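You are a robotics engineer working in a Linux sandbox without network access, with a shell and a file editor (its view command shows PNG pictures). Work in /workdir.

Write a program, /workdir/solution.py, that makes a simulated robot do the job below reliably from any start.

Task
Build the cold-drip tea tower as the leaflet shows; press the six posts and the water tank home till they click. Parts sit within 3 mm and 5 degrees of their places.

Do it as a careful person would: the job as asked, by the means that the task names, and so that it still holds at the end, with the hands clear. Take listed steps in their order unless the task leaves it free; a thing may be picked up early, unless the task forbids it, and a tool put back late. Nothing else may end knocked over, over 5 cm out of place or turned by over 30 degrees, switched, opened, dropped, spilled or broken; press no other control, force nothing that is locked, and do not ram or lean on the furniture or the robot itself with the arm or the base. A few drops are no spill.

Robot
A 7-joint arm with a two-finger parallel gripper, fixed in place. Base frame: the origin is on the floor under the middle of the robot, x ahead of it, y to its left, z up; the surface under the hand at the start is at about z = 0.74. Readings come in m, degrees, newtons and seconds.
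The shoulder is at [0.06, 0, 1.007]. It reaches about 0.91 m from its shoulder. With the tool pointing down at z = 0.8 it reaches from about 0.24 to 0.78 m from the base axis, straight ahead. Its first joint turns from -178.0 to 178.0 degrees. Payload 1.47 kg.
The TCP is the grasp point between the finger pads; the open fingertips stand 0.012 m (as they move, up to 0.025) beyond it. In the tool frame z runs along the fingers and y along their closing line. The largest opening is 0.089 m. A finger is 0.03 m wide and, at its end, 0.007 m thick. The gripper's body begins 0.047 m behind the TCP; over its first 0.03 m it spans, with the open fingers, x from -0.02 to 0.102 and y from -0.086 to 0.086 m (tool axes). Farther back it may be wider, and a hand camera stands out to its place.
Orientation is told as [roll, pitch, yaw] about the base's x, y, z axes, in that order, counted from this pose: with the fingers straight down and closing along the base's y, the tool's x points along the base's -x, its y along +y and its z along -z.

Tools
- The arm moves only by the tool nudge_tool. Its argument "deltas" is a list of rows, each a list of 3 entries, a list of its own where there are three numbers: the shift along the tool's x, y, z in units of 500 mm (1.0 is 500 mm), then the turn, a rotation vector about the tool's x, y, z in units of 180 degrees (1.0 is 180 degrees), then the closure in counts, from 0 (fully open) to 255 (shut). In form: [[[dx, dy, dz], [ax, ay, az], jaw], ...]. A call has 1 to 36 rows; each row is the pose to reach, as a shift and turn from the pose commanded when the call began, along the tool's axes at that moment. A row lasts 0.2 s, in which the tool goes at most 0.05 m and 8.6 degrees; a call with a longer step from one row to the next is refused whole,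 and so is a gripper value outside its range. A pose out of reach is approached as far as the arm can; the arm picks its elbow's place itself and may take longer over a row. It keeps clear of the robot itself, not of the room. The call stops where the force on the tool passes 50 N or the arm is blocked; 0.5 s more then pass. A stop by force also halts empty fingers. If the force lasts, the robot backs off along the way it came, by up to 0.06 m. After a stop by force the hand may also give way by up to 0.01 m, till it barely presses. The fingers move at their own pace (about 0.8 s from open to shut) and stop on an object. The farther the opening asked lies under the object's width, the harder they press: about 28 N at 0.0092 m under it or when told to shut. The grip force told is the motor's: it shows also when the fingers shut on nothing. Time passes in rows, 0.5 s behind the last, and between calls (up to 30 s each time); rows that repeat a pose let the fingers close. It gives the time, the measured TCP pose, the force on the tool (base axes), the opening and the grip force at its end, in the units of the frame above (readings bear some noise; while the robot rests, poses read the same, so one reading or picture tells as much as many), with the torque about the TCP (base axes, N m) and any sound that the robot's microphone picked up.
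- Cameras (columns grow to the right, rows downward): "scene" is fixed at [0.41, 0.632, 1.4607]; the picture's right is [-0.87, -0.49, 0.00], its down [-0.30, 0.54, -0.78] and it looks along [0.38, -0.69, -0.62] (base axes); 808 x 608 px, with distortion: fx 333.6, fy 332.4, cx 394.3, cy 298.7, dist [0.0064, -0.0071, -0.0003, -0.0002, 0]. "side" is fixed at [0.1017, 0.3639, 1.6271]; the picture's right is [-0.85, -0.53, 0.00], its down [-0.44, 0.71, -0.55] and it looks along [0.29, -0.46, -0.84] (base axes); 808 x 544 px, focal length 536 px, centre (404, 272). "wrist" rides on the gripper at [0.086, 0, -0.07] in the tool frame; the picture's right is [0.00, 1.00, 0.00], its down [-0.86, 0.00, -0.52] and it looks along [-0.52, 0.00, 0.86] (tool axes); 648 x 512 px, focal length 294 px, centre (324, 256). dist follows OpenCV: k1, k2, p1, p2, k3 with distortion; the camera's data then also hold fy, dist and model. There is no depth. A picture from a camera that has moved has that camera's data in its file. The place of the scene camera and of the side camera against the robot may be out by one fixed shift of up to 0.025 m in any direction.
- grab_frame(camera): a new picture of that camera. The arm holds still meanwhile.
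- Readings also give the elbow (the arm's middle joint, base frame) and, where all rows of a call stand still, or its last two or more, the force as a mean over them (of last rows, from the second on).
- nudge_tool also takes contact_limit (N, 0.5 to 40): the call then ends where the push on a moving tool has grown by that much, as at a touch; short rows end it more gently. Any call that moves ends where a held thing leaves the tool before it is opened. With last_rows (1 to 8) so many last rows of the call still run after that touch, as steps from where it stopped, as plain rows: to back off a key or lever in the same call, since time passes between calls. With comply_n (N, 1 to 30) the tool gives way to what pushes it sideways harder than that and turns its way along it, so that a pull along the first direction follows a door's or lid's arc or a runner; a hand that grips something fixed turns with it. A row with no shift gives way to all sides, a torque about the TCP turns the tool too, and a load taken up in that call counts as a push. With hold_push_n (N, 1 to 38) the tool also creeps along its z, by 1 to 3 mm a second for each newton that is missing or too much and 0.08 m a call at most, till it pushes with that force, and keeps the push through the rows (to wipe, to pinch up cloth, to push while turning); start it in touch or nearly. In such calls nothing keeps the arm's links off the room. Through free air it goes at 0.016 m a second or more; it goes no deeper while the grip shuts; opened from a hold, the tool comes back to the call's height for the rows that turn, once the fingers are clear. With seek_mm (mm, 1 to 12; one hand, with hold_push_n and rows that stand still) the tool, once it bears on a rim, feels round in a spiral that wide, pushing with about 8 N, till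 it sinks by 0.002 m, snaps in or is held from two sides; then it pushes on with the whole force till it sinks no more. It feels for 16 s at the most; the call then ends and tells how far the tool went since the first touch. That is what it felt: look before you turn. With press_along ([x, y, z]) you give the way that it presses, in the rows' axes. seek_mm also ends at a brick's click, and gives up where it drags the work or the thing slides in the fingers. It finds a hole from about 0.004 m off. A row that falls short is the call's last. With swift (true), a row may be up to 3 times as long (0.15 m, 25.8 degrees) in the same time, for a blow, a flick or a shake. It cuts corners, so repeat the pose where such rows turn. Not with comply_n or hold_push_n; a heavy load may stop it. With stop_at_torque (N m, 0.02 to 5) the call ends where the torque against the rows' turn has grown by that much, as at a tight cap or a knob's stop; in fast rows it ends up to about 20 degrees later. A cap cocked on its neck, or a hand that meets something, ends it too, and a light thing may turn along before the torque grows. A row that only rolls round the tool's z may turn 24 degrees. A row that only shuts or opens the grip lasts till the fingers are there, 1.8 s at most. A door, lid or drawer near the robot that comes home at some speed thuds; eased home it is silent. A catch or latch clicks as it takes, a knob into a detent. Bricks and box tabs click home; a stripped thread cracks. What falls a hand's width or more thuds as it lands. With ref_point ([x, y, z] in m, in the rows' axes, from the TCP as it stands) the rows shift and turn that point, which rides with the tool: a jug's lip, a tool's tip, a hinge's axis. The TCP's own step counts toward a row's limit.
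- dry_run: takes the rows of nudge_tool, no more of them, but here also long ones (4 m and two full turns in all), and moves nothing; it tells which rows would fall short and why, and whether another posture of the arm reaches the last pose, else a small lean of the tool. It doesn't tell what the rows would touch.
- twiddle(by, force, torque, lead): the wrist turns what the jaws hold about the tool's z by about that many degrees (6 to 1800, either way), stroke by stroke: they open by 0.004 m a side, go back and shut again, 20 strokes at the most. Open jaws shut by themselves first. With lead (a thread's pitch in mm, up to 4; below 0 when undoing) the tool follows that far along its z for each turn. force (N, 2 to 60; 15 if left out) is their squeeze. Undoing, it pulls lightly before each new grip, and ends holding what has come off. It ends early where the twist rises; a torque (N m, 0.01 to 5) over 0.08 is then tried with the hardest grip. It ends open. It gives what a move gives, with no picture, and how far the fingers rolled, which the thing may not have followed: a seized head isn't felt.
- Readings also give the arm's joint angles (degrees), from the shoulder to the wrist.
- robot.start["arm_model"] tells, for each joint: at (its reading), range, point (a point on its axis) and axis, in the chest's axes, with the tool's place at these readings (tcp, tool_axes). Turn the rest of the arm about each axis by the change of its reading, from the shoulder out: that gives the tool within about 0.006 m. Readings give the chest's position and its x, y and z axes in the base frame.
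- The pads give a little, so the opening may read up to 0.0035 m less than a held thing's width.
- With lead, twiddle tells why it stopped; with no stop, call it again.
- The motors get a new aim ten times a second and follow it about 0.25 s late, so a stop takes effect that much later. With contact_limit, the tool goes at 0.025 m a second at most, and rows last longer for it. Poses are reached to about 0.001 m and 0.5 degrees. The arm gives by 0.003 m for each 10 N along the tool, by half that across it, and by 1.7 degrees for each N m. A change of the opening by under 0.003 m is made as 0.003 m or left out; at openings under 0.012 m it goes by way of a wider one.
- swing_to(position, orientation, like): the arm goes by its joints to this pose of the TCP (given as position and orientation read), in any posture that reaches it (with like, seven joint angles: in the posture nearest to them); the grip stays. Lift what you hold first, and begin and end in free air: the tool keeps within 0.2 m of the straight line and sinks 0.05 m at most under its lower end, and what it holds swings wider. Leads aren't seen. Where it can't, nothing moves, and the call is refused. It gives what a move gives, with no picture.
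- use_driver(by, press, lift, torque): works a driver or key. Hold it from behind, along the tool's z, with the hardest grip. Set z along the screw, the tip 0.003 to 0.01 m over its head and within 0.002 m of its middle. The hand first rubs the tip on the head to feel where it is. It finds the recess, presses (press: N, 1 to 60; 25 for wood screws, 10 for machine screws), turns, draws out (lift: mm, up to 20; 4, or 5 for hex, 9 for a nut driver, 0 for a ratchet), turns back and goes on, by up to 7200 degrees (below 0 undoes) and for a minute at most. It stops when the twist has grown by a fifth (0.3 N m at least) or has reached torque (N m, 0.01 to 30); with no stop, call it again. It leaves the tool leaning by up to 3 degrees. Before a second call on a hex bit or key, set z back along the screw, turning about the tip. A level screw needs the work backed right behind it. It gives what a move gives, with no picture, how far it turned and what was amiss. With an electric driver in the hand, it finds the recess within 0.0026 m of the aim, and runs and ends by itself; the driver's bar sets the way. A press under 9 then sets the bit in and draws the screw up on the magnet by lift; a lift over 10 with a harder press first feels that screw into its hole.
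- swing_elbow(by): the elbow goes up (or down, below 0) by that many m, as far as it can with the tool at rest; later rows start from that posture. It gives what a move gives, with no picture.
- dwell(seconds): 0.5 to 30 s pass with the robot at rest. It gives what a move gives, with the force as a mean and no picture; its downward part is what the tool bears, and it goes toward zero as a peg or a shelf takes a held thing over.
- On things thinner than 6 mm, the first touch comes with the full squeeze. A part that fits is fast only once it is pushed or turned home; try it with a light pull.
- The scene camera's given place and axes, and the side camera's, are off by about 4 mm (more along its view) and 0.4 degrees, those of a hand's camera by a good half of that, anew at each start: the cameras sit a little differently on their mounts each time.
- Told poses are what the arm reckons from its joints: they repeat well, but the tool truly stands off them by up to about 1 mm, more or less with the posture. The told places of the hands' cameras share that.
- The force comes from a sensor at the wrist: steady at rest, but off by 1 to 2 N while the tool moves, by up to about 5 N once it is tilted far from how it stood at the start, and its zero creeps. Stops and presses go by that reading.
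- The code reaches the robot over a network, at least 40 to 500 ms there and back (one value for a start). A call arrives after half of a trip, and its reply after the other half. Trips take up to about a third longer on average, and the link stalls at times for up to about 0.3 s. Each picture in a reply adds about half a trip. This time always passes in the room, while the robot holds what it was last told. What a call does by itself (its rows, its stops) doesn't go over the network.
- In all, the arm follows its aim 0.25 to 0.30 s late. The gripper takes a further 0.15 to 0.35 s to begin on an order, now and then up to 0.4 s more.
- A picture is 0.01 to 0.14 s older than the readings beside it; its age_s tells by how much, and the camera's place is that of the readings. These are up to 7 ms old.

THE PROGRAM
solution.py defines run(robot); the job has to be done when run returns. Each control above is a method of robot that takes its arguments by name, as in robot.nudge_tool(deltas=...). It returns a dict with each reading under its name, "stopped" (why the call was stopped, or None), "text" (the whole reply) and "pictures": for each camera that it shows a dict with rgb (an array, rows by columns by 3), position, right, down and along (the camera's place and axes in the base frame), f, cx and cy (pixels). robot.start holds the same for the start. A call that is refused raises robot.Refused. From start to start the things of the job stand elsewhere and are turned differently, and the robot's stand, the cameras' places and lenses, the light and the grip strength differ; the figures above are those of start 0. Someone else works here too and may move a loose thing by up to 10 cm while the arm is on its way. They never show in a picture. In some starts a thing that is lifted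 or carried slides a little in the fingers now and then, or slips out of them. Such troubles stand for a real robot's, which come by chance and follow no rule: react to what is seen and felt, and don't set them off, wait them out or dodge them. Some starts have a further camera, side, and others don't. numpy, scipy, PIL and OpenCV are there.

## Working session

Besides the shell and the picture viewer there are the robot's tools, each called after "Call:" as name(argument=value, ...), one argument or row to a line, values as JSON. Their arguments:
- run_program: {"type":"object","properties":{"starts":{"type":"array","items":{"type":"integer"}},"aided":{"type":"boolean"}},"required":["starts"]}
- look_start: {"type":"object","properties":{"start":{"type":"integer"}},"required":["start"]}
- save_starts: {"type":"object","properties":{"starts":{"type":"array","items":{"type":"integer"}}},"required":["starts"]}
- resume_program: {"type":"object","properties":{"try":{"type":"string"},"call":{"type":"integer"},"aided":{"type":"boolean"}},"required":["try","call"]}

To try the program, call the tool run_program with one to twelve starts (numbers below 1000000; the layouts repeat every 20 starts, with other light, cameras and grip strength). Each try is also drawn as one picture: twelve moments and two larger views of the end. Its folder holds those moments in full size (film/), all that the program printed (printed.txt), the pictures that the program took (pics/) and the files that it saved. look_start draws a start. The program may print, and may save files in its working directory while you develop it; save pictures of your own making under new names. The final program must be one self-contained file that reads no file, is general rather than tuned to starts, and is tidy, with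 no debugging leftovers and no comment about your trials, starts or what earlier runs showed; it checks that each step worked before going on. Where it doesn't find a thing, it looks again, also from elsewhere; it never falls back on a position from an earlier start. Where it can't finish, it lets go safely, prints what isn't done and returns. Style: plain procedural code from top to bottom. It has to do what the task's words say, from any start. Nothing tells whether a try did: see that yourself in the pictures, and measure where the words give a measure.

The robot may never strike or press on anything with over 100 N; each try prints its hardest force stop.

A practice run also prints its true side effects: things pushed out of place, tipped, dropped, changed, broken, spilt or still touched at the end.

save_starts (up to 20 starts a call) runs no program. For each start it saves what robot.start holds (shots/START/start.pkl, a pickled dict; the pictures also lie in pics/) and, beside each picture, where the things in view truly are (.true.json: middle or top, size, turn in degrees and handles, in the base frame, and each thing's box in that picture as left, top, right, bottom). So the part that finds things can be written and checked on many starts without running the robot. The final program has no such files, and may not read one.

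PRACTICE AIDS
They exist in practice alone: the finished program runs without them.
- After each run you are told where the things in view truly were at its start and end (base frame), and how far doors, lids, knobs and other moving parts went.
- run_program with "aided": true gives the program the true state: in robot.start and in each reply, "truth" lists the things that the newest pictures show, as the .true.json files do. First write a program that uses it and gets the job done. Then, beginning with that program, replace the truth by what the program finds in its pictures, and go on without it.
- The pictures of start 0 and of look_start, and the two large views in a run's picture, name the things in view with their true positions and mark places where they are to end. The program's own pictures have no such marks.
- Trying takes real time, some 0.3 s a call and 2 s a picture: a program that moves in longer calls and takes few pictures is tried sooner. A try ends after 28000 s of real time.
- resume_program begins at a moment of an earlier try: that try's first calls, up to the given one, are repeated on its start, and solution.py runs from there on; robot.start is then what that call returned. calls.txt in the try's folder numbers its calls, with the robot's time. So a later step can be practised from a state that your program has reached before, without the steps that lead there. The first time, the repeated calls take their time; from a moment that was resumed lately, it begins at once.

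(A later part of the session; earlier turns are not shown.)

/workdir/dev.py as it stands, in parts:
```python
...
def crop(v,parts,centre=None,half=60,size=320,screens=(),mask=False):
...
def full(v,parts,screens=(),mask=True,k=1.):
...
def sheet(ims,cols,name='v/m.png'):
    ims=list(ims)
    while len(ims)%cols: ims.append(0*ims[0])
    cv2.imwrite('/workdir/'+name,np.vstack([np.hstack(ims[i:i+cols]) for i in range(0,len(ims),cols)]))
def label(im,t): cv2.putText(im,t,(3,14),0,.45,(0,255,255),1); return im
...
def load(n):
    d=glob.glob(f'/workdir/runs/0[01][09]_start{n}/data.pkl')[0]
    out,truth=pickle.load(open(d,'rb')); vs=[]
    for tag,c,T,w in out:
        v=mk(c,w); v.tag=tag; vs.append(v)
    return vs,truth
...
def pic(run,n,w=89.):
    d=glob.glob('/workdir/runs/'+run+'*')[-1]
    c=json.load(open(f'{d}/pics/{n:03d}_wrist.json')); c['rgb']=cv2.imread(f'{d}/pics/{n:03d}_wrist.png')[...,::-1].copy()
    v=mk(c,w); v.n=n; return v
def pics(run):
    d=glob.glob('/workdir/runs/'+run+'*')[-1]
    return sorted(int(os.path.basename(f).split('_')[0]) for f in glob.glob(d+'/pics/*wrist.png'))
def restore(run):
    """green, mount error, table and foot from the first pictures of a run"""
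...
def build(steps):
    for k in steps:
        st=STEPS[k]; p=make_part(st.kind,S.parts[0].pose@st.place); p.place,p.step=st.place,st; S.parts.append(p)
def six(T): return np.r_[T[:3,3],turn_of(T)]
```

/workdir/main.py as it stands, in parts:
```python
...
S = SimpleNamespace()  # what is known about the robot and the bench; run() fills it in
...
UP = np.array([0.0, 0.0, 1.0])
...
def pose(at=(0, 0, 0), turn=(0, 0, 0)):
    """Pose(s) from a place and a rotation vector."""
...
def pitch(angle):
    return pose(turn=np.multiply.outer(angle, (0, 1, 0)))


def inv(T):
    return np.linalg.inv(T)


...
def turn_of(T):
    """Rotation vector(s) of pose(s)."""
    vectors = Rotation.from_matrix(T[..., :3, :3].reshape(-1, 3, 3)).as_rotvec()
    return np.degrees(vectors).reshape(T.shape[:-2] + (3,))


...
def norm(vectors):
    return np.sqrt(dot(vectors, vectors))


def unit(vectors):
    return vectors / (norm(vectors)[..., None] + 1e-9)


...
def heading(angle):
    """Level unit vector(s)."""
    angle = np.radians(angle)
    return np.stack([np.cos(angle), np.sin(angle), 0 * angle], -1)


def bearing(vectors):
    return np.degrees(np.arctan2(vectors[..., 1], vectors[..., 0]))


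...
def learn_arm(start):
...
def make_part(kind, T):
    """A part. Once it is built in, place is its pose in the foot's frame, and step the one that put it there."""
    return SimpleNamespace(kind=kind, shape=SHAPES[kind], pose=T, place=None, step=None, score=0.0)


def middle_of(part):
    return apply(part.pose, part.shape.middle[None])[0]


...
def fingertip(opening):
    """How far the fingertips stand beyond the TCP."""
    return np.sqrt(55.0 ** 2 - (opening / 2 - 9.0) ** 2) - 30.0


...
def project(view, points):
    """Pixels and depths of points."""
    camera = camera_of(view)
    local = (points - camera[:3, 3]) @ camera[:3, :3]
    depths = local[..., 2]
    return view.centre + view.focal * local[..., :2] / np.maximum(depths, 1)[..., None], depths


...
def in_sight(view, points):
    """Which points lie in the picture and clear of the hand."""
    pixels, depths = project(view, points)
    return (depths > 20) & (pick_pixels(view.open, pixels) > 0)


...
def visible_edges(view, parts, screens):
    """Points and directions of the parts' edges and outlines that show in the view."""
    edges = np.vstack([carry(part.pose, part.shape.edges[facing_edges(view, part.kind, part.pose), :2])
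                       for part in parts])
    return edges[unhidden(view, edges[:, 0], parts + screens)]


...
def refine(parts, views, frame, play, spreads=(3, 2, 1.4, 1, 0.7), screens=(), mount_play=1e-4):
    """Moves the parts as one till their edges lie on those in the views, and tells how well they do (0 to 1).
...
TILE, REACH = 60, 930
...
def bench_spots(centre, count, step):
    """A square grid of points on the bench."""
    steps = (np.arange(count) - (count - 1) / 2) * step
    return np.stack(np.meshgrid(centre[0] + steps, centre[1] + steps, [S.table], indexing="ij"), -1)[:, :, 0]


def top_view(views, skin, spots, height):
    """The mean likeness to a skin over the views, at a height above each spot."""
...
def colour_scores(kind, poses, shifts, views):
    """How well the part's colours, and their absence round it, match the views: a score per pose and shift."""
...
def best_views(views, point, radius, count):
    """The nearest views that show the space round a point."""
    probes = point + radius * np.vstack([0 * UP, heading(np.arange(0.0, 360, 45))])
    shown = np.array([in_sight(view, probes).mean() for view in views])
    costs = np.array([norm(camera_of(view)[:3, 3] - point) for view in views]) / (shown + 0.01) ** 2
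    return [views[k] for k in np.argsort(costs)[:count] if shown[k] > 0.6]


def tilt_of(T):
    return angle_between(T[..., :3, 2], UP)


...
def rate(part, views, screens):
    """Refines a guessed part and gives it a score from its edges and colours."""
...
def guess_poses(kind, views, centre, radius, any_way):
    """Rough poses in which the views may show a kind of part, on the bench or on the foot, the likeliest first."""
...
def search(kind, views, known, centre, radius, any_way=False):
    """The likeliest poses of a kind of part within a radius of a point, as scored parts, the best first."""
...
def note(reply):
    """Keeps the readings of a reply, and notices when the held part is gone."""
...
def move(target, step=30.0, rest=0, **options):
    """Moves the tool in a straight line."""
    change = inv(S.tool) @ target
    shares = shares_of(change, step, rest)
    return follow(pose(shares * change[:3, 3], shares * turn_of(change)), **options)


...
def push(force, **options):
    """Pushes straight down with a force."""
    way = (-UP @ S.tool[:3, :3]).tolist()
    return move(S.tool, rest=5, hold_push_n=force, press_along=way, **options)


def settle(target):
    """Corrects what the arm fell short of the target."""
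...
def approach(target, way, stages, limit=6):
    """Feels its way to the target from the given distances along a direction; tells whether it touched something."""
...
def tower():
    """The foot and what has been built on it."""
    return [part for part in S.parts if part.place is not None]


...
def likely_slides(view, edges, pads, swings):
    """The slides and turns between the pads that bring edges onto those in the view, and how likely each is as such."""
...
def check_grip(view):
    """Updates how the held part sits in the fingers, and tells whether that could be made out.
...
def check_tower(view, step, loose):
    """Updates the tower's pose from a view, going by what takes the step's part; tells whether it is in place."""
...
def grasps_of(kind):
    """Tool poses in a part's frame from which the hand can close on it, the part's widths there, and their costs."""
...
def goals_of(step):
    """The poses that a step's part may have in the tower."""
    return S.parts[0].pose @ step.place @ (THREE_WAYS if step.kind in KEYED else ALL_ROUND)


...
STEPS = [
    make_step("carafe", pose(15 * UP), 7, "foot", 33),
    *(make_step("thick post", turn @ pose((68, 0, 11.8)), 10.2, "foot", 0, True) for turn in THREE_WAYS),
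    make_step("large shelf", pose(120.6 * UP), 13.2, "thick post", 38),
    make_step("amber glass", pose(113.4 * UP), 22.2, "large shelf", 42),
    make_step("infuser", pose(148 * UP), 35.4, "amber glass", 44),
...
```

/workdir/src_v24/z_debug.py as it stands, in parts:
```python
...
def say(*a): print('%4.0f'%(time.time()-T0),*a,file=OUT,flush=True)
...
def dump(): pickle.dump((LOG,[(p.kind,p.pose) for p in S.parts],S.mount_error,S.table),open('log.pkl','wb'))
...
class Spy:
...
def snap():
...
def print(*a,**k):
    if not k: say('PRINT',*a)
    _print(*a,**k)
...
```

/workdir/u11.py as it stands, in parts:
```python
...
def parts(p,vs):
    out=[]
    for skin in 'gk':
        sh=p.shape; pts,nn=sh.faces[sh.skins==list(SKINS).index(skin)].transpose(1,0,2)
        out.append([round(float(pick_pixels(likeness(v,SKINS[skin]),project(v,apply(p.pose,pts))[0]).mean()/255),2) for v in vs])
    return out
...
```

View /workdir/v/m1.png

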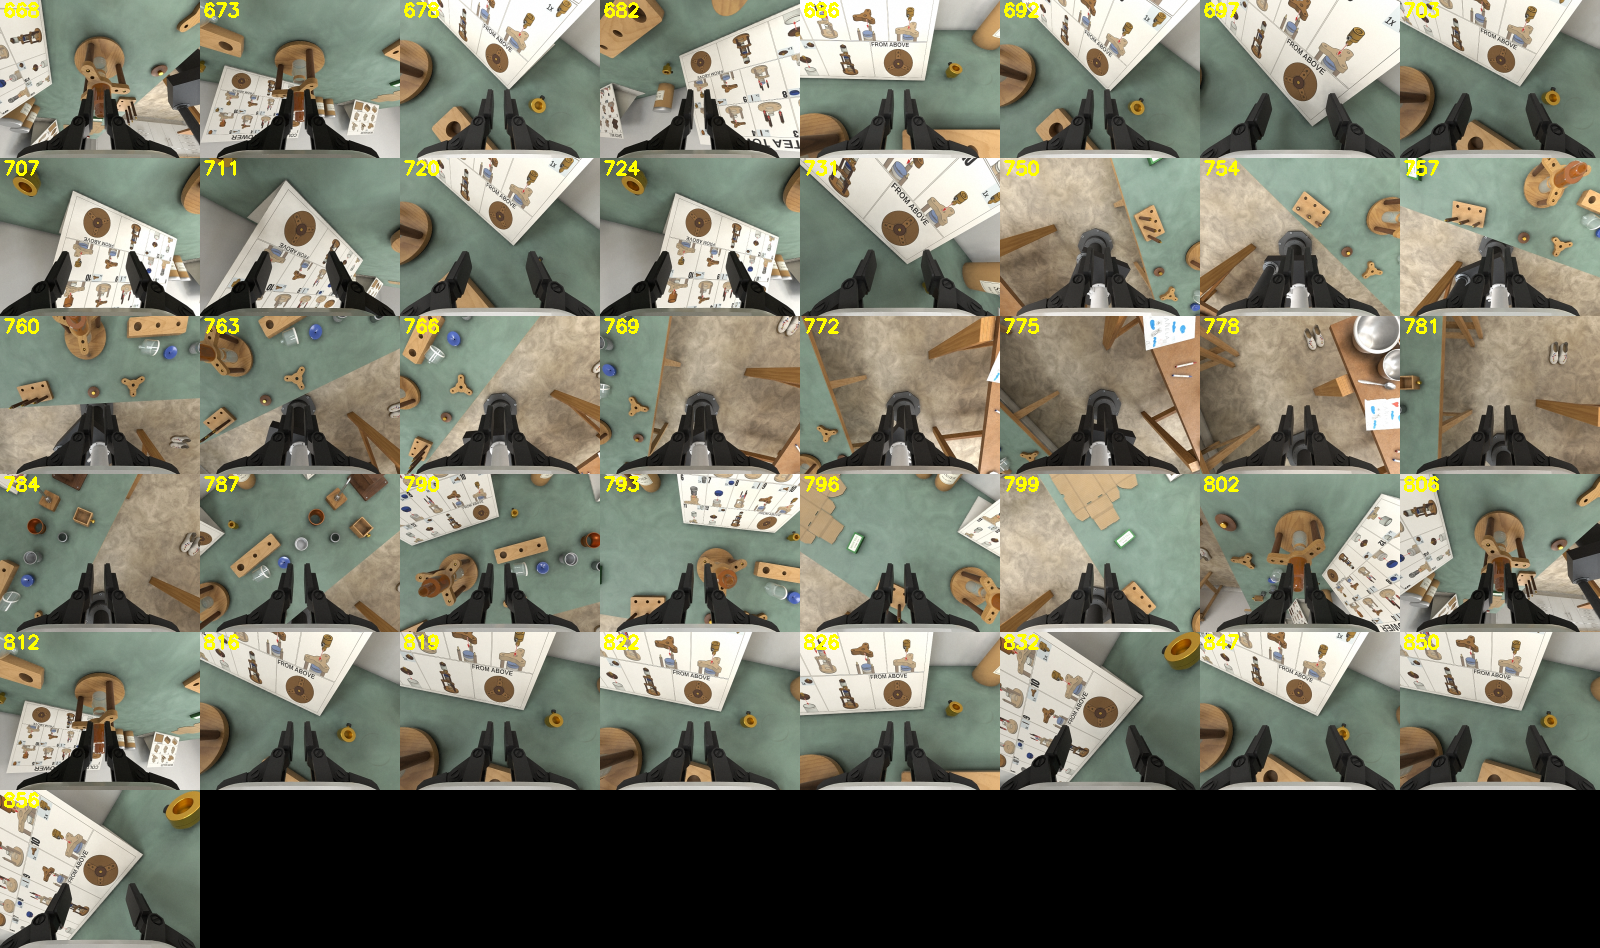

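View /workdir/v/m.png

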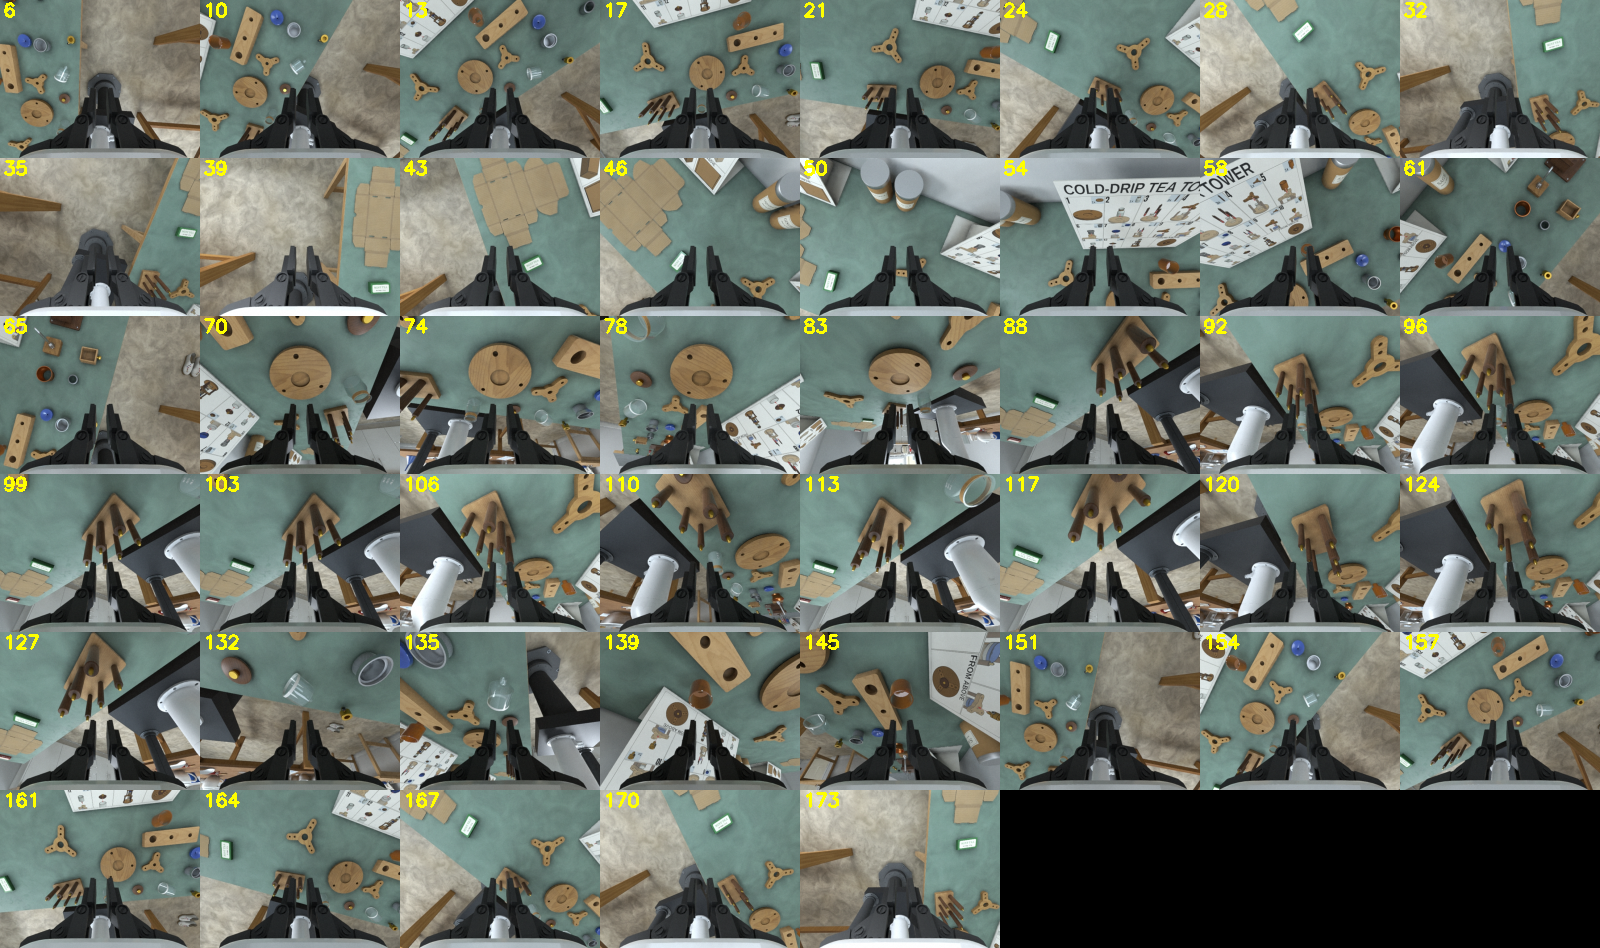

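```bash
cd /workdir; export OMP_NUM_THREADS=1 OPENBLAS_NUM_THREADS=1; cat > u41.py <<'E'
from dev import *
run='026_start1004'; restore(run); print(six(S.parts[0].pose),six(S.mount_error))
build(range(8))
for k in (8,9,10): print(k,(S.parts[0].pose@STEPS[k].place)[:3,3])
build([8]) 
ims=[]
for n in (583,590,633,640,709,778,846,902):
    v=pic(run,n,15); S.width=15
    part=make_part('thin post',np.eye(4)); S.held=part
    gs,ws,cs=grasps_of('thin post')
    g=[g for g,w in zip(gs,ws) if w==15 and abs(g[0,3])<8 and g[2,3]>80]
    g=min(g,key=lambda g:tilt_of(v.tool@inv(g)))
    for sw in (0,1):
        S.grip=inv(g); S.origin=pitch(90*sw); ok=check_grip(v)
        fit=refine([make_part('thin post',part.pose)],[v],part.pose,np.full(6,.01),(1,),tower())
        print(n,sw,ok,'%.2f'%fit,six(inv(v.tool@inv(g))@part.pose),part.pose[:3,3],180-tilt_of(v.tool))
    im=v.rgb[...,::-1][60:460,174:474]; ims.append(label(cv2.resize(im,None,fx=1.3,fy=1.3,interpolation=cv2.INTER_CUBIC),str(n)))
sheet(ims,4)
E
python u41.py
```

```text
[476.26 330.51 739.79  -0.     0.    39.41] [ 1.11 -2.66 -0.26  0.05 -0.11 -0.01]
8 [511.8  359.72 864.79]
9 [433.2  346.7  864.79]
10 [483.78 285.14 864.79]
583 0 True 0.69 [ 0.08 -0.51 -1.06 -0.05 -0.05  0.  ] [510.92 360.49 904.52] 0.12404391363710943
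583 1 True 0.69 [ 0.29 -0.5  -0.65 -0.05 -0.43 -0.  ] [510.76 360.35 904.93] 0.12404391363710943
590 0 True 0.69 [ 0.03 -0.27 -1.08  0.03 -0.03 -0.  ] [510.77 359.66 881.84] 0.15122634585000583
590 1 True 0.70 [ 0.17 -0.27 -0.68  0.03 -0.39  0.  ] [510.67 359.57 882.23] 0.15122634585000583
633 0 True 0.67 [ 0.05 -0.12  0.48  0.09 -0.    0.  ] [431.85 346.87 906.33] 14.728927005583557
633 1 True 0.67 [ 0.19 -0.12  0.32  0.09  0.05  0.  ] [431.98 346.81 906.18] 14.728927005583557
640 0 True 0.66 [ 0.01 -0.19  0.64  0.06  0.02  0.  ] [431.99 346.32 882.08] 15.214364299727777
640 1 True 0.66 [ 0.09 -0.19  0.39  0.06  0.14  0.  ] [432.06 346.3  881.83] 15.214364299727777
709 0 True 0.57 [-0.05 -0.34  0.55 -0.05  0.02  0.  ] [431.84 346.44 881.33] 14.961721229654302
709 1 True 0.58 [-0.6  -0.33  0.42 -0.05  0.39  0.  ] [431.33 346.65 881.2 ] 14.961721229654302
778 0 True 0.53 [ 0.   -0.39  0.87 -0.14  0.    0.  ] [433.16 345.7  881.62] 15.382097175767257
778 1 True 0.68 [-4.02 -0.4   0.44 -0.12  5.78  0.01] [429.39 347.11 881.15] 15.382097175767257
846 0 True 0.50 [ 0.07 -0.26  1.17 -0.06 -0.01  0.  ] [454.4  411.58 888.06] 15.40492756240647
846 1 True 0.65 [-4.47 -0.37  0.57 -0.08  6.08  0.  ] [453.14 415.94 887.43] 15.40492756240647
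902 0 False 0.28 [-1.02  0.13  8.82  0.01  0.01 -0.  ] [456.4  342.25 965.27] 15.05622200790944
902 1 False 0.29 [-2.81  0.22  9.65 -0.04 -0.21 -0.  ] [454.9  343.23 966.09] 15.05622200790944
```

View /workdir/v/m.png

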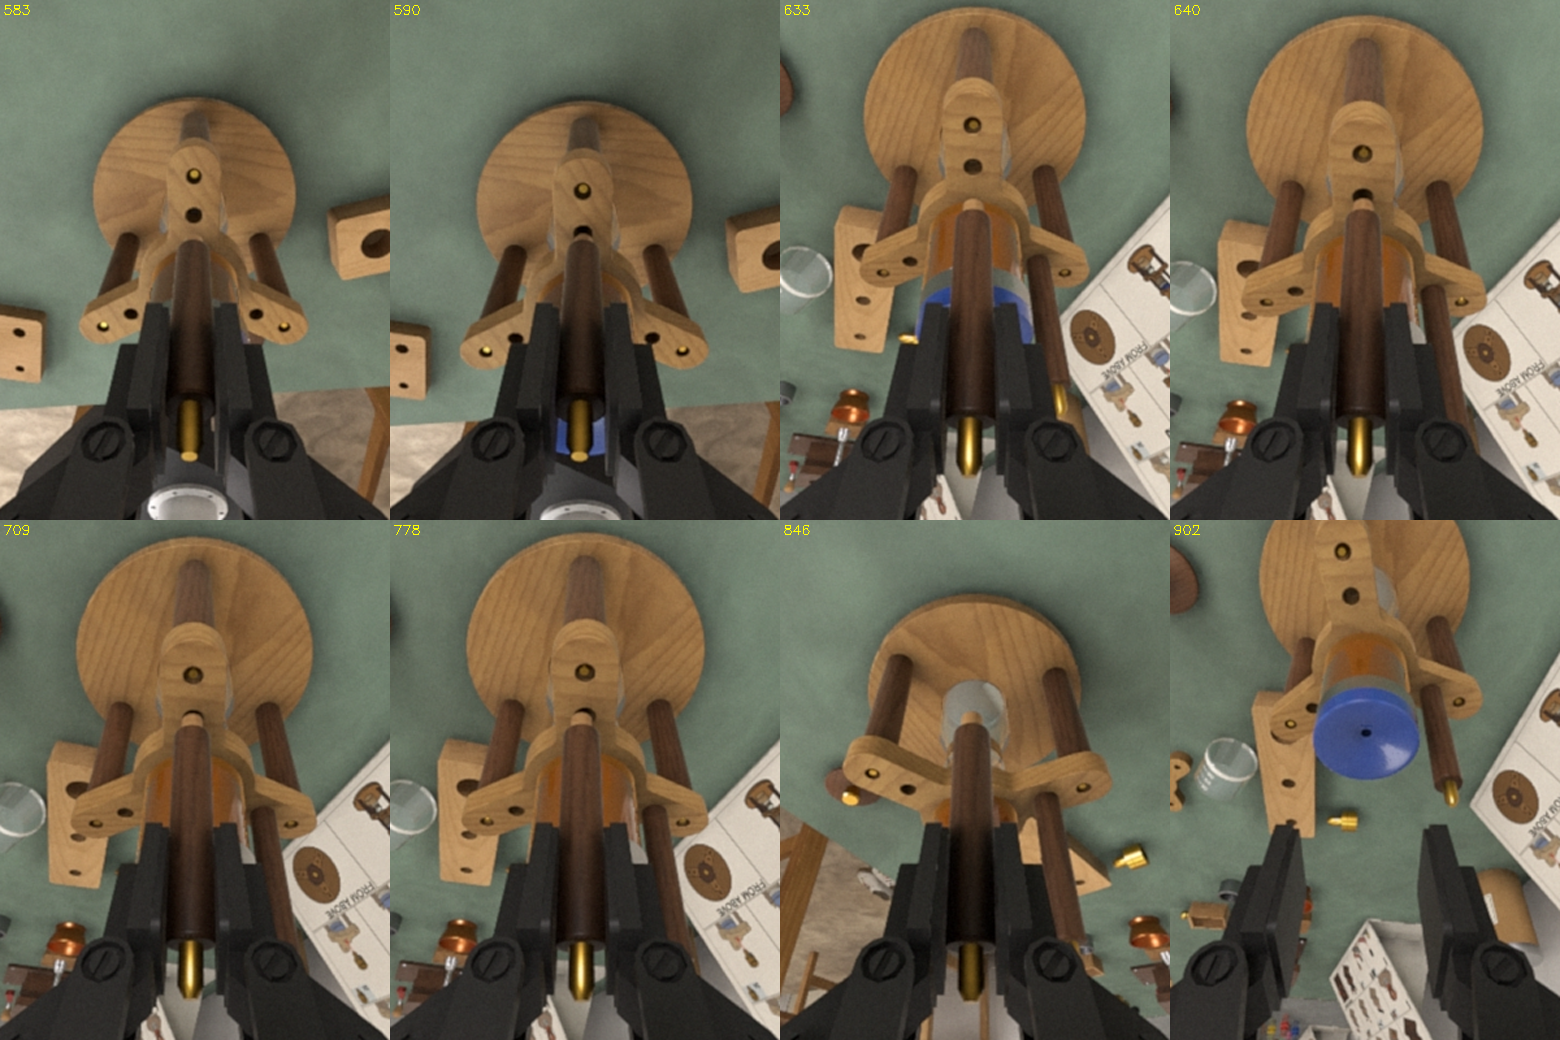

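```bash
cd /workdir; export OMP_NUM_THREADS=1 OPENBLAS_NUM_THREADS=1; cat > u42.py <<'E'
from dev import *
for run,built,ns in (('026_start1004',[8],(633,640,709,778,846)),('026_start1018',[8,9],(669,674,742,813))):
  restore(run); build(range(8)); build(built)
  for n in ns:
    v=pic(run,n,15); S.width=15
    part=make_part('thin post',np.eye(4)); S.held=part
    gs,ws,cs=grasps_of('thin post')
    g=[g for g,w in zip(gs,ws) if w==15 and abs(g[0,3])<8 and g[2,3]>80]
    g=min(g,key=lambda g:tilt_of(v.tool@inv(g)))
    start=v.tool@inv(g); part.pose=start
    pads = v.tool @ pose((fingertip(S.width) - 8) * UP) @ pitch(bearing(v.tool[2, [2, 0]]))
    edges=visible_edges(v,[part],tower()); out=[]
    for change,chance in [(np.eye(4), 1), *likely_slides(v, edges[:120], pads, True)]:
        part.pose=change@start
        fit=refine([part],[v],pads,(0.3, 0.3, 0.3, 0.1, 0.3, 0.1),(3,2,1.4,1),tower())
        s=six(inv(pads)@part.pose@inv(start)@pads)
        out.append((fit,chance,s[0],s[2],s[4],(inv(start)@part.pose)[0,3]))
    print(n,len(edges),' | '.join('%.2f*%.2f x%.1f z%.1f r%.1f tip%.1f'%o for o in [out[0]]+sorted(out[1:],reverse=True)[:3]))
    for play in ((.3,.3,.7,.1,3,.1),(1,.3,1,.1,3,.1)):
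        part.pose=start; fit=refine([part],[v],pads,play,(5,3,2,1.4,1),tower()); s=six(inv(pads)@part.pose@inv(start)@pads)
        print('     loose %.2f x%.1f z%.1f r%.1f tip%.1f'%(fit,s[0],s[2],s[4],(inv(start)@part.pose)[0,3]))
E
python u42.py
```

```text
633 73 0.68*1.00 x0.3 z0.3 r0.1 tip0.2 | 0.69*0.84 x3.9 z-1.0 r2.3 tip1.0 | 0.64*0.88 x1.5 z0.0 r1.5 tip-0.4 | 0.55*0.69 x11.1 z-3.8 r7.8 tip1.4
     loose 0.67 x0.2 z0.5 r0.1 tip0.1
     loose 0.68 x1.4 z-0.0 r0.9 tip0.3
640 73 0.66*1.00 x0.3 z0.4 r0.1 tip0.1 | 0.70*0.84 x3.9 z-0.9 r2.3 tip0.9 | 0.66*0.93 x0.3 z0.4 r0.1 tip0.1 | 0.61*0.73 x8.9 z-2.8 r6.0 tip1.3
     loose 0.66 x0.2 z0.6 r0.4 tip-0.2
     loose 0.67 x1.4 z0.1 r1.0 tip0.1
709 73 0.58*1.00 x-0.1 z0.4 r0.4 tip-0.6 | 0.69*0.84 x2.2 z0.0 r4.0 tip-2.8 | 0.59*0.70 x9.4 z-2.7 r8.5 tip-1.2 | 0.59*0.87 x3.9 z0.1 r0.3 tip3.5
     loose 0.65 x0.2 z0.7 r2.6 tip-3.1
     loose 0.68 x1.5 z0.3 r3.4 tip-2.9
778 73 0.51*1.00 x0.1 z0.6 r0.2 tip-0.1 | 0.69*0.78 x4.9 z-0.7 r6.4 tip-3.2 | 0.68*0.73 x6.9 z-1.5 r8.1 tip-3.2 | 0.68*0.81 x3.2 z-0.1 r5.8 tip-4.0
     loose 0.64 x0.2 z0.8 r3.4 tip-4.0
     loose 0.67 x1.3 z0.5 r4.1 tip-3.9
846 73 0.48*1.00 x0.3 z0.8 r0.0 tip0.3 | 0.65*0.66 x10.8 z-2.5 r12.0 tip-4.2 | 0.65*0.81 x3.2 z0.0 r6.1 tip-4.5 | 0.63*0.73 x9.9 z-1.8 r5.9 tip2.5
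     loose 0.60 x0.2 z0.8 r3.7 tip-4.5
     loose 0.62 x0.9 z0.5 r4.2 tip-4.4
669 76 0.65*1.00 x-0.2 z-0.5 r0.2 tip-0.4 | 0.72*0.85 x2.9 z-1.9 r2.3 tip-0.1 | 0.70*0.88 x1.2 z-1.2 r1.8 tip-1.1 | 0.69*0.91 x-1.0 z-0.3 r0.1 tip-1.1
     loose 0.69 x0.2 z-0.2 r-2.1 tip2.8
     loose 0.73 x1.4 z-0.7 r-1.4 tip3.2
674 76 0.65*1.00 x-0.3 z-0.5 r0.5 tip-0.9 | 0.70*0.85 x2.8 z-1.9 r2.5 tip-0.4 | 0.70*0.79 x4.9 z-3.0 r4.1 tip-0.3 | 0.67*0.75 x7.0 z-4.1 r5.7 tip-0.1
     loose 0.70 x0.1 z-0.8 r1.2 tip-1.4
     loose 0.72 x1.1 z-1.2 r1.8 tip-1.2
742 76 0.55*1.00 x-0.0 z0.2 r0.3 tip-0.4 | 0.71*0.77 x4.0 z-2.1 r8.1 tip-6.2 | 0.70*0.83 x1.2 z-0.7 r6.2 tip-6.6 | 0.65*0.90 x0.1 z0.1 r1.9 tip-2.3
     loose 0.65 x0.0 z0.2 r1.5 tip-1.9
     loose 0.65 x0.2 z0.1 r1.6 tip-1.8
813 76 0.46*1.00 x-0.0 z0.0 r0.1 tip-0.2 | 0.70*0.62 x8.0 z-3.7 r20.1 tip-16.8 | 0.70*0.70 x3.0 z-0.9 r16.1 tip-17.0 | 0.68*0.59 x10.8 z-5.1 r22.2 tip-16.3
     loose 0.45 x-0.0 z-0.6 r3.6 tip-4.6
     loose 0.51 x-0.3 z-1.0 r6.0 tip-7.9
```

```bash
cd /workdir; cat > src/z_exp.py <<'E'


def measure(start_grip):
    v=snap(); part=S.held; start=v.tool@start_grip; part.pose=start
    pads = v.tool @ pose((fingertip(S.width) - 8) * UP) @ pitch(bearing(v.tool[2, [2, 0]]))
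    edges=visible_edges(v,[part],tower()); out=[]
    for change,chance in [(np.eye(4), 1), *likely_slides(v, edges[:120], pads, True)]:
        part.pose=change@start
        fit=refine([part],[v],pads,(0.3, 0.3, 0.3, 0.1, 0.3, 0.1),(3,2,1.4,1),tower())
        out.append((fit*chance**.3,part.pose))
    part.pose=max(out,key=lambda o:o[0])[1]
    tr=[t for t in TRUTH['now'] if t['name']=='thin post']
    t=min(tr,key=lambda t:norm(1000*np.array(t['centre'])-middle_of(part)))
    say('MEASURE tip',six(inv(start)@part.pose),'true tilt',t['tilt'],t['centre'],'est tilt %.1f'%tilt_of(part.pose))
    return inv(v.tool)@part.pose
def run(robot):
    global OUT
    OUT=open('log.txt','w'); S.last=robot.start
    S.robot=Spy(robot); S.held=None; S.clutter=None; S.clicked=False; S.failures=0; S.bumps=[]
    learn_arm(robot.start); note(robot.start)
    S.green,S.mount_error,T=pickle.load(open('/workdir/v/restore_026_start1018.pkl','rb')); S.table=T[2,3]
    S.parts=[make_part('foot',T)]; S.parts[0].place=np.eye(4)
    for st in STEPS[:10]:
        p=make_part(st.kind,T@st.place); p.place,p.step=st.place,st; S.parts.append(p)
    gs,ws,cs=grasps_of('thin post')
    g=min([g for g,w in zip(gs,ws) if w==15 and abs(g[0,3])<8 and g[2,3]>80],key=lambda g:tilt_of(S.tool@inv(g)))
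    part=make_part('thin post',S.tool@inv(g)); S.parts.append(part)
    S.held,S.width,S.grip,S.origin,S.jaw=part,15,inv(g),np.eye(4),int(255*(1-1/89))
    step=STEPS[10]; depth=step.depth
    goals=goals_of(step); place=inv(T)@goals[norm(turn_of(inv(goals)@part.pose)).argmin()]
    v=snap(); check_grip(v); check_tower(v,step,part); g0=S.grip
    base=S.parts[0].pose@place@inv(g0); out=unit(base[:3,0]*(1,1,0))
    exec(open('/workdir/exp_body.py').read(),globals(),locals())
    dump()
E
cat > exp_body.py <<'E'
target=pose(9*out)@base
for variant in ('none','nopush','limit9','push5','push10ease','push10'):
    say('VARIANT',variant)
    for i in range(4):
        settle(pose((depth+5)*UP)@target)
        if variant!='none': approach(target,UP,(depth+1,depth-2,depth/2-1),9 if variant=='limit9' else 5)
        if variant=='push5': push(5)
        if 'push10' in variant: push(10)
        if 'ease' in variant: push(1)
        move(pose((depth+5-(S.tool[2,3]-target[2,3]))*UP)@S.tool,step=4)
    settle(pose((depth+6)*UP)@target)
    g1=measure(g0)
    target=pose(9*out+(inv(g0)@0*0 if 0 else 0))@base
    tip=(target@g1)[:3,3]-(target@g0)[:3,3]; target=pose(-tip)@target
E
sed -i 's/    target=pose(9\*out+(inv(g0)@0\*0 if 0 else 0))@base/    target=pose(9*out)@base/' exp_body.py; sh build.sh "src/z_debug.py src/z_exp.py"
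```

```text
(no output)
```

Call:
resume_program(
  try="026_start1018",
  call=627,
  aided=true,
)

```text
start 1018: the program ran to its end; ended at 1349 s after 221 calls; force stops 0; side effects: drip post1 is still touched; picture: runs/027_start1018/film.png
truly, at the start (base frame, m): tower foot middle [0.414, 0.418, 0.751], turned 59.0 degrees; small carafe middle [0.238, 0.357, 0.779], turned -104.0 degrees; large oak shelf middle [0.243, 0.634, 0.747], turned 18.0 degrees; amber brewing glass middle [0.53, 0.516, 0.775], turned -28.0 degrees; steel infuser middle [0.687, 0.127, 0.763], turned -65.0 degrees; drip dish middle [0.424, 0.144, 0.748], turned -45.0 degrees; small oak shelf middle [0.536, 0.248, 0.747], turned 59.0 degrees; drip nozzle middle [0.675, 0.404, 0.761], turned 141.0 degrees; tank lid middle [0.349, 0.237, 0.753], turned 58.0 degrees; thick post middle [0.102, 0.551, 0.808], turned -41.0 degrees; thick post middle [0.141, 0.517, 0.808], turned -41.0 degrees; thick post middle [0.18, 0.482, 0.808], turned -41.0 degrees; thin post middle [0.065, 0.509, 0.8], turned -41.0 degrees; thin post middle [0.104, 0.475, 0.8], turned -41.0 degrees; thin post middle [0.143, 0.44, 0.8], turned -41.0 degrees; water tank middle [0.59, 0.06, 0.769], turned -152.0 degrees
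truly, at the end (base frame, m): tower foot middle [0.414, 0.418, 0.751], turned 59.0 degrees; small carafe middle [0.414, 0.418, 0.794], turned -135.0 degrees; large oak shelf middle [0.429, 0.427, 0.868], turned -61.0 degrees; amber brewing glass middle [0.414, 0.418, 0.888], turned -74.0 degrees; steel infuser middle [0.413, 0.418, 0.911], turned -35.0 degrees; drip dish middle [0.413, 0.418, 0.936], turned -31.0 degrees; small oak shelf middle [0.536, 0.248, 0.747], turned 59.0 degrees; drip nozzle middle [0.675, 0.404, 0.761], turned 141.0 degrees; tank lid middle [0.349, 0.237, 0.753], turned 58.0 degrees; thick post middle [0.473, 0.451, 0.812], turned -71.0 degrees; thick post middle [0.355, 0.453, 0.812], turned -42.0 degrees; thick post middle [0.413, 0.35, 0.812], turned -12.0 degrees; thin post middle [0.412, 0.364, 0.935], turned 141.0 degrees; thin post middle [0.374, 0.441, 0.917], turned -26.0 degrees; thin post middle [0.453, 0.441, 0.917], turned -145.0 degrees; water tank middle [0.59, 0.06, 0.769], turned -152.0 degrees
```

```bash
cd /workdir; grep -v "nudge_tool stop" runs/027_start1018/log.txt | cut -c1-170
```

```text
 855  grip v0 fits [6.4 6.4 6.6 6.6 6. ] change [ 0.3 -0.1  0.6] [-0.   0.1  0. ] ERR [-0.5  1.8  0.5] tilt 0/0
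 855  tower v0 True fits 0.72 0.77 change [-0.6  0. ] 0.03 ERR [-1.4  0.3  0.7] tilt 0/0
 855 VARIANT none
 873 MEASURE tip [-0.6  0.  -0.1 -0.   0.3 -0. ] true tilt 0 [0.412, 0.361, 0.934] est tilt 0.3
 873 VARIANT nopush
 883   approach [11.6  8.6  4.3] True off [ 0.   0.5 10.1] 0.2 F [-0.4, -0.2, 1.5]
 896   approach [11.6  8.6  4.3] True off [ 0.5 -0.4 10. ] 0.2 F [-0.1, 0.0, 0.3]
 908   approach [11.6  8.6  4.3] True off [0.1 0.4 9.9] 0.2 F [0.0, 0.2, 1.2]
 921   approach [11.6  8.6  4.3] True off [-0.1 -0.2  9.9] 0.2 F [-0.2, -0.4, 1.5]
 929 MEASURE tip [ 1.3 -0.1  0.   0.  -0.1  0. ] true tilt 1 [0.412, 0.361, 0.935] est tilt 0.3
 929 VARIANT limit9
 940   approach [11.6  8.6  4.3] False off [ 1.  0. 10.] 0.4 F [-2.1, -1.3, 10.5]
 952   approach [11.6  8.6  4.3] False off [-0.4  0.   9.9] 0.4 F [-3.0, -1.7, 11.4]
 965   approach [11.6  8.6  4.3] True off [ 1.   0.4 10. ] 0.5 F [-0.2, -0.8, 1.3]
 975   approach [11.6  8.6  4.3] True off [ 0.6  0.1 10.1] 0.4 F [0.1, -0.2, 0.5]
 980 MEASURE tip [-3.8  0.1  0.2  0.   3.9 -0. ] true tilt 2 [0.412, 0.359, 0.935] est tilt 3.9
 980 VARIANT push5
 990   approach [11.6  8.6  4.3] True off [ 0.5 -0.3 10.1] 0.3 F [-0.1, 0.0, 0.7]
 994   push 5 {} moved [0.3 0.2 0. ] F [-0.7, -0.7, 4.0] 
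1007   approach [11.6  8.6  4.3] True off [ 0.2  0.2 10.1] 0.2 F [-0.1, -0.4, 1.3]
1011   push 5 {} moved [ 0.3  0.2 -0.1] F [-1.5, -1.0, 5.3] 
1023   approach [11.6  8.6  4.3] True off [ 0.1  0.3 10.1] 0.2 F [-0.2, -0.4, 1.3]
1028   push 5 {} moved [0.3 0.2 0. ] F [-1.1, -1.2, 5.1] 
1040   approach [11.6  8.6  4.3] True off [ 0.1 -0.5 10. ] 0.2 F [-0.1, -0.3, 1.2]
1045   push 5 {} moved [0.2 0.3 0. ] F [-1.2, -0.1, 5.4] 
1054 MEASURE tip [-3.8  0.1  0.   0.   3.9 -0. ] true tilt 3 [0.412, 0.364, 0.934] est tilt 4.2
1054 VARIANT push10ease
1067   approach [11.6  8.6  4.3] True off [ 0.1 -0.   9.8] 0.2 F [0.1, -0.1, 0.6]
1071   push 10 {} moved [0.2 0.3 0. ] F [-0.9, -0.3, 8.3] 
1075   push 1 {} moved [-0.5 -0.4  0. ] F [0.1, -0.2, 1.3] 
1087   approach [11.6  8.6  4.3] True off [ 0.1 -0.1  9.9] 0.3 F [-0.1, -0.1, 1.4]
1093   push 10 {} moved [ 0.5  0.7 -0.1] F [-1.7, -0.7, 10.1] 
1098   push 1 {} moved [ 0.  -0.4  0. ] F [-0.2, -0.1, 0.7] 
1112   approach [11.6  8.6  4.3] True off [0.5 0.2 9.8] 0.3 F [0.1, -0.4, 1.2]
1117   push 10 {} moved [0.2 0.6 0. ] F [-1.7, -0.3, 10.4] 
1122   push 1 {} moved [-0.2 -1.   0.1] F [0.2, -0.6, 0.8] 
1136   approach [11.6  8.6  4.3] True off [-0.2 -0.2  9.7] 0.2 F [0.0, -0.4, 1.5]
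1141   push 10 {} moved [ 0.6  0.7 -0.1] F [-2.4, -1.7, 9.6] 
1146   push 1 {} moved [-0.3  0.   0.1] F [0.0, -0.1, 0.7] 
1155 MEASURE tip [-4.5  0.   0.4  0.1  4.3 -0. ] true tilt 3 [0.411, 0.364, 0.935] est tilt 4.4
1155 VARIANT push10
1168   approach [11.6  8.6  4.3] True off [-0.   0.5 10.2] 0.1 F [-0.4, -0.7, 1.2]
1173   push 10 {} moved [ 0.5  0.9 -0.1] F [-2.0, -1.0, 10.2] 
1188   approach [11.6  8.6  4.3] True off [-0.  -0.3 10. ] 0.2 F [-0.4, -0.5, 1.3]
1192   push 10 {} moved [ 0.4  1.  -0.1] F [-2.1, -1.4, 10.8] 
1205   approach [11.6  8.6  4.3] True off [ 0.1 -0.5  9.9] 0.2 F [-0.1, -0.1, 1.1]
1208   push 10 {} moved [0.3 1.2 0.1] F [-1.4, -0.5, 8.8] 
1220   approach [11.6  8.6  4.3] True off [-0.5 -0.2  9.8] 0.2 F [-0.2, -0.8, 1.3]
1224   push 10 {} moved [ 0.   1.3 -0.1] F [-1.3, -1.3, 10.2] 
1235 MEASURE tip [-9.7  0.1  1.6  0.1  7.8 -0. ] true tilt 7 [0.412, 0.364, 0.935] est tilt 7.8
```

```bash
cd /workdir; export OMP_NUM_THREADS=1 OPENBLAS_NUM_THREADS=1; cat > u43.py <<'E'
from dev import *
run='026_start1000'; sv=restore(run); print(six(S.parts[0].pose),six(S.mount_error),S.green)
part=make_part('carafe',pose((271,-59,S.table)))
ns=pics(run)
ims=[]
for name,vs in (('first',sv),('second',[pic(run,n,14) for n in ns if 151<=n<=206])):
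    part.pose=pose((271,-59,S.table))
    bv=best_views(vs,middle_of(part),part.shape.radius,6)
    print(name,[v.n for v in bv],[ (v.n,round(in_sight(v,middle_of(part)+part.shape.radius*np.vstack([0 * UP, heading(np.arange(0.0, 360, 45))])).mean(),2)) for v in vs[:9]])
    print(rate(part,vs,tower()),six(part.pose), colour_scores('carafe',part.pose[None],np.zeros((1,3)),bv))
    print([(round(p.score,2),middle_of(p).round()) for p in search('carafe',vs,tower(),S.shoulder,REACH)[:6]])
    spots = bench_spots(np.array([271,-59.]), 10, 6)
    print([top_view(vs,'cork',spots,h).max() for h in (10,30,65)])
    print([np.round(T[:3,3]) for T in guess_poses('carafe',vs,S.shoulder,REACH,False) if norm(T[:2,3]-(271,-59))<60][:3])
    ims+=[label(crop(v,[part],half=70,size=260,mask=True),str(v.n)) for v in vs[:9] if 0<project(v,middle_of(part))[0][0]<648][:6]
sheet(ims,6)
E
python u43.py
```

```text
[ 420.85 -122.77  739.66   -0.     -0.     23.94] [-1.79  0.79 -0.23  0.17 -0.    0.  ] [-0.15 -0.26  4.86]
first [10, 24, 6] [(6, np.float64(0.67)), (10, np.float64(0.78)), (13, np.float64(0.33)), (17, np.float64(0.44)), (21, np.float64(0.22)), (24, np.float64(0.67)), (28, np.float64(0.56)), (32, np.float64(0.0)), (35, np.float64(0.0))]
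0.37823729870115463 [270.36 -58.87 740.07   0.     0.    -0.03] [[0.44]]
[(np.float64(0.36), array([270., -59., 772.])), (np.float64(0.2), array([ 345., -735.,  766.])), (np.float64(0.19), array([ 447., -799.,  767.])), (np.float64(0.19), array([721., 622., 769.])), (np.float64(0.18), array([ 477., -755.,  766.])), (np.float64(0.18), array([ 477., -814.,  791.]))]
[np.float64(0.5294117647058824), np.float64(0.5215686274509804), np.float64(0.8196078431372549)]
[array([229., -47., 818.]), array([269., -59., 740.]), array([269., -55., 740.])]
second [151, 167] [(151, np.float64(0.78)), (154, np.float64(0.56)), (157, np.float64(0.22)), (161, np.float64(0.33)), (164, np.float64(0.33)), (167, np.float64(0.67)), (170, np.float64(0.33)), (173, np.float64(0.0)), (178, np.float64(0.0))]
0.33931295000399897 [270.68 -59.29 740.18  -0.     0.    -0.04] [[0.42]]
[(np.float64(0.22), array([ 342., -742.,  776.])), (np.float64(0.21), array([718., 621., 777.])), (np.float64(0.2), array([ 489., -755.,  769.])), (np.float64(0.2), array([ 325., -794.,  764.])), (np.float64(0.19), array([ 337., -811.,  770.])), (np.float64(0.19), array([542., 136., 767.]))]
[np.float64(0.5274509803921569), np.float64(0.5503267973856208), np.float64(0.8186274509803921)]
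[array([281., -59., 740.]), array([ 264., -102.,  766.]), array([251., -96., 766.])]
```

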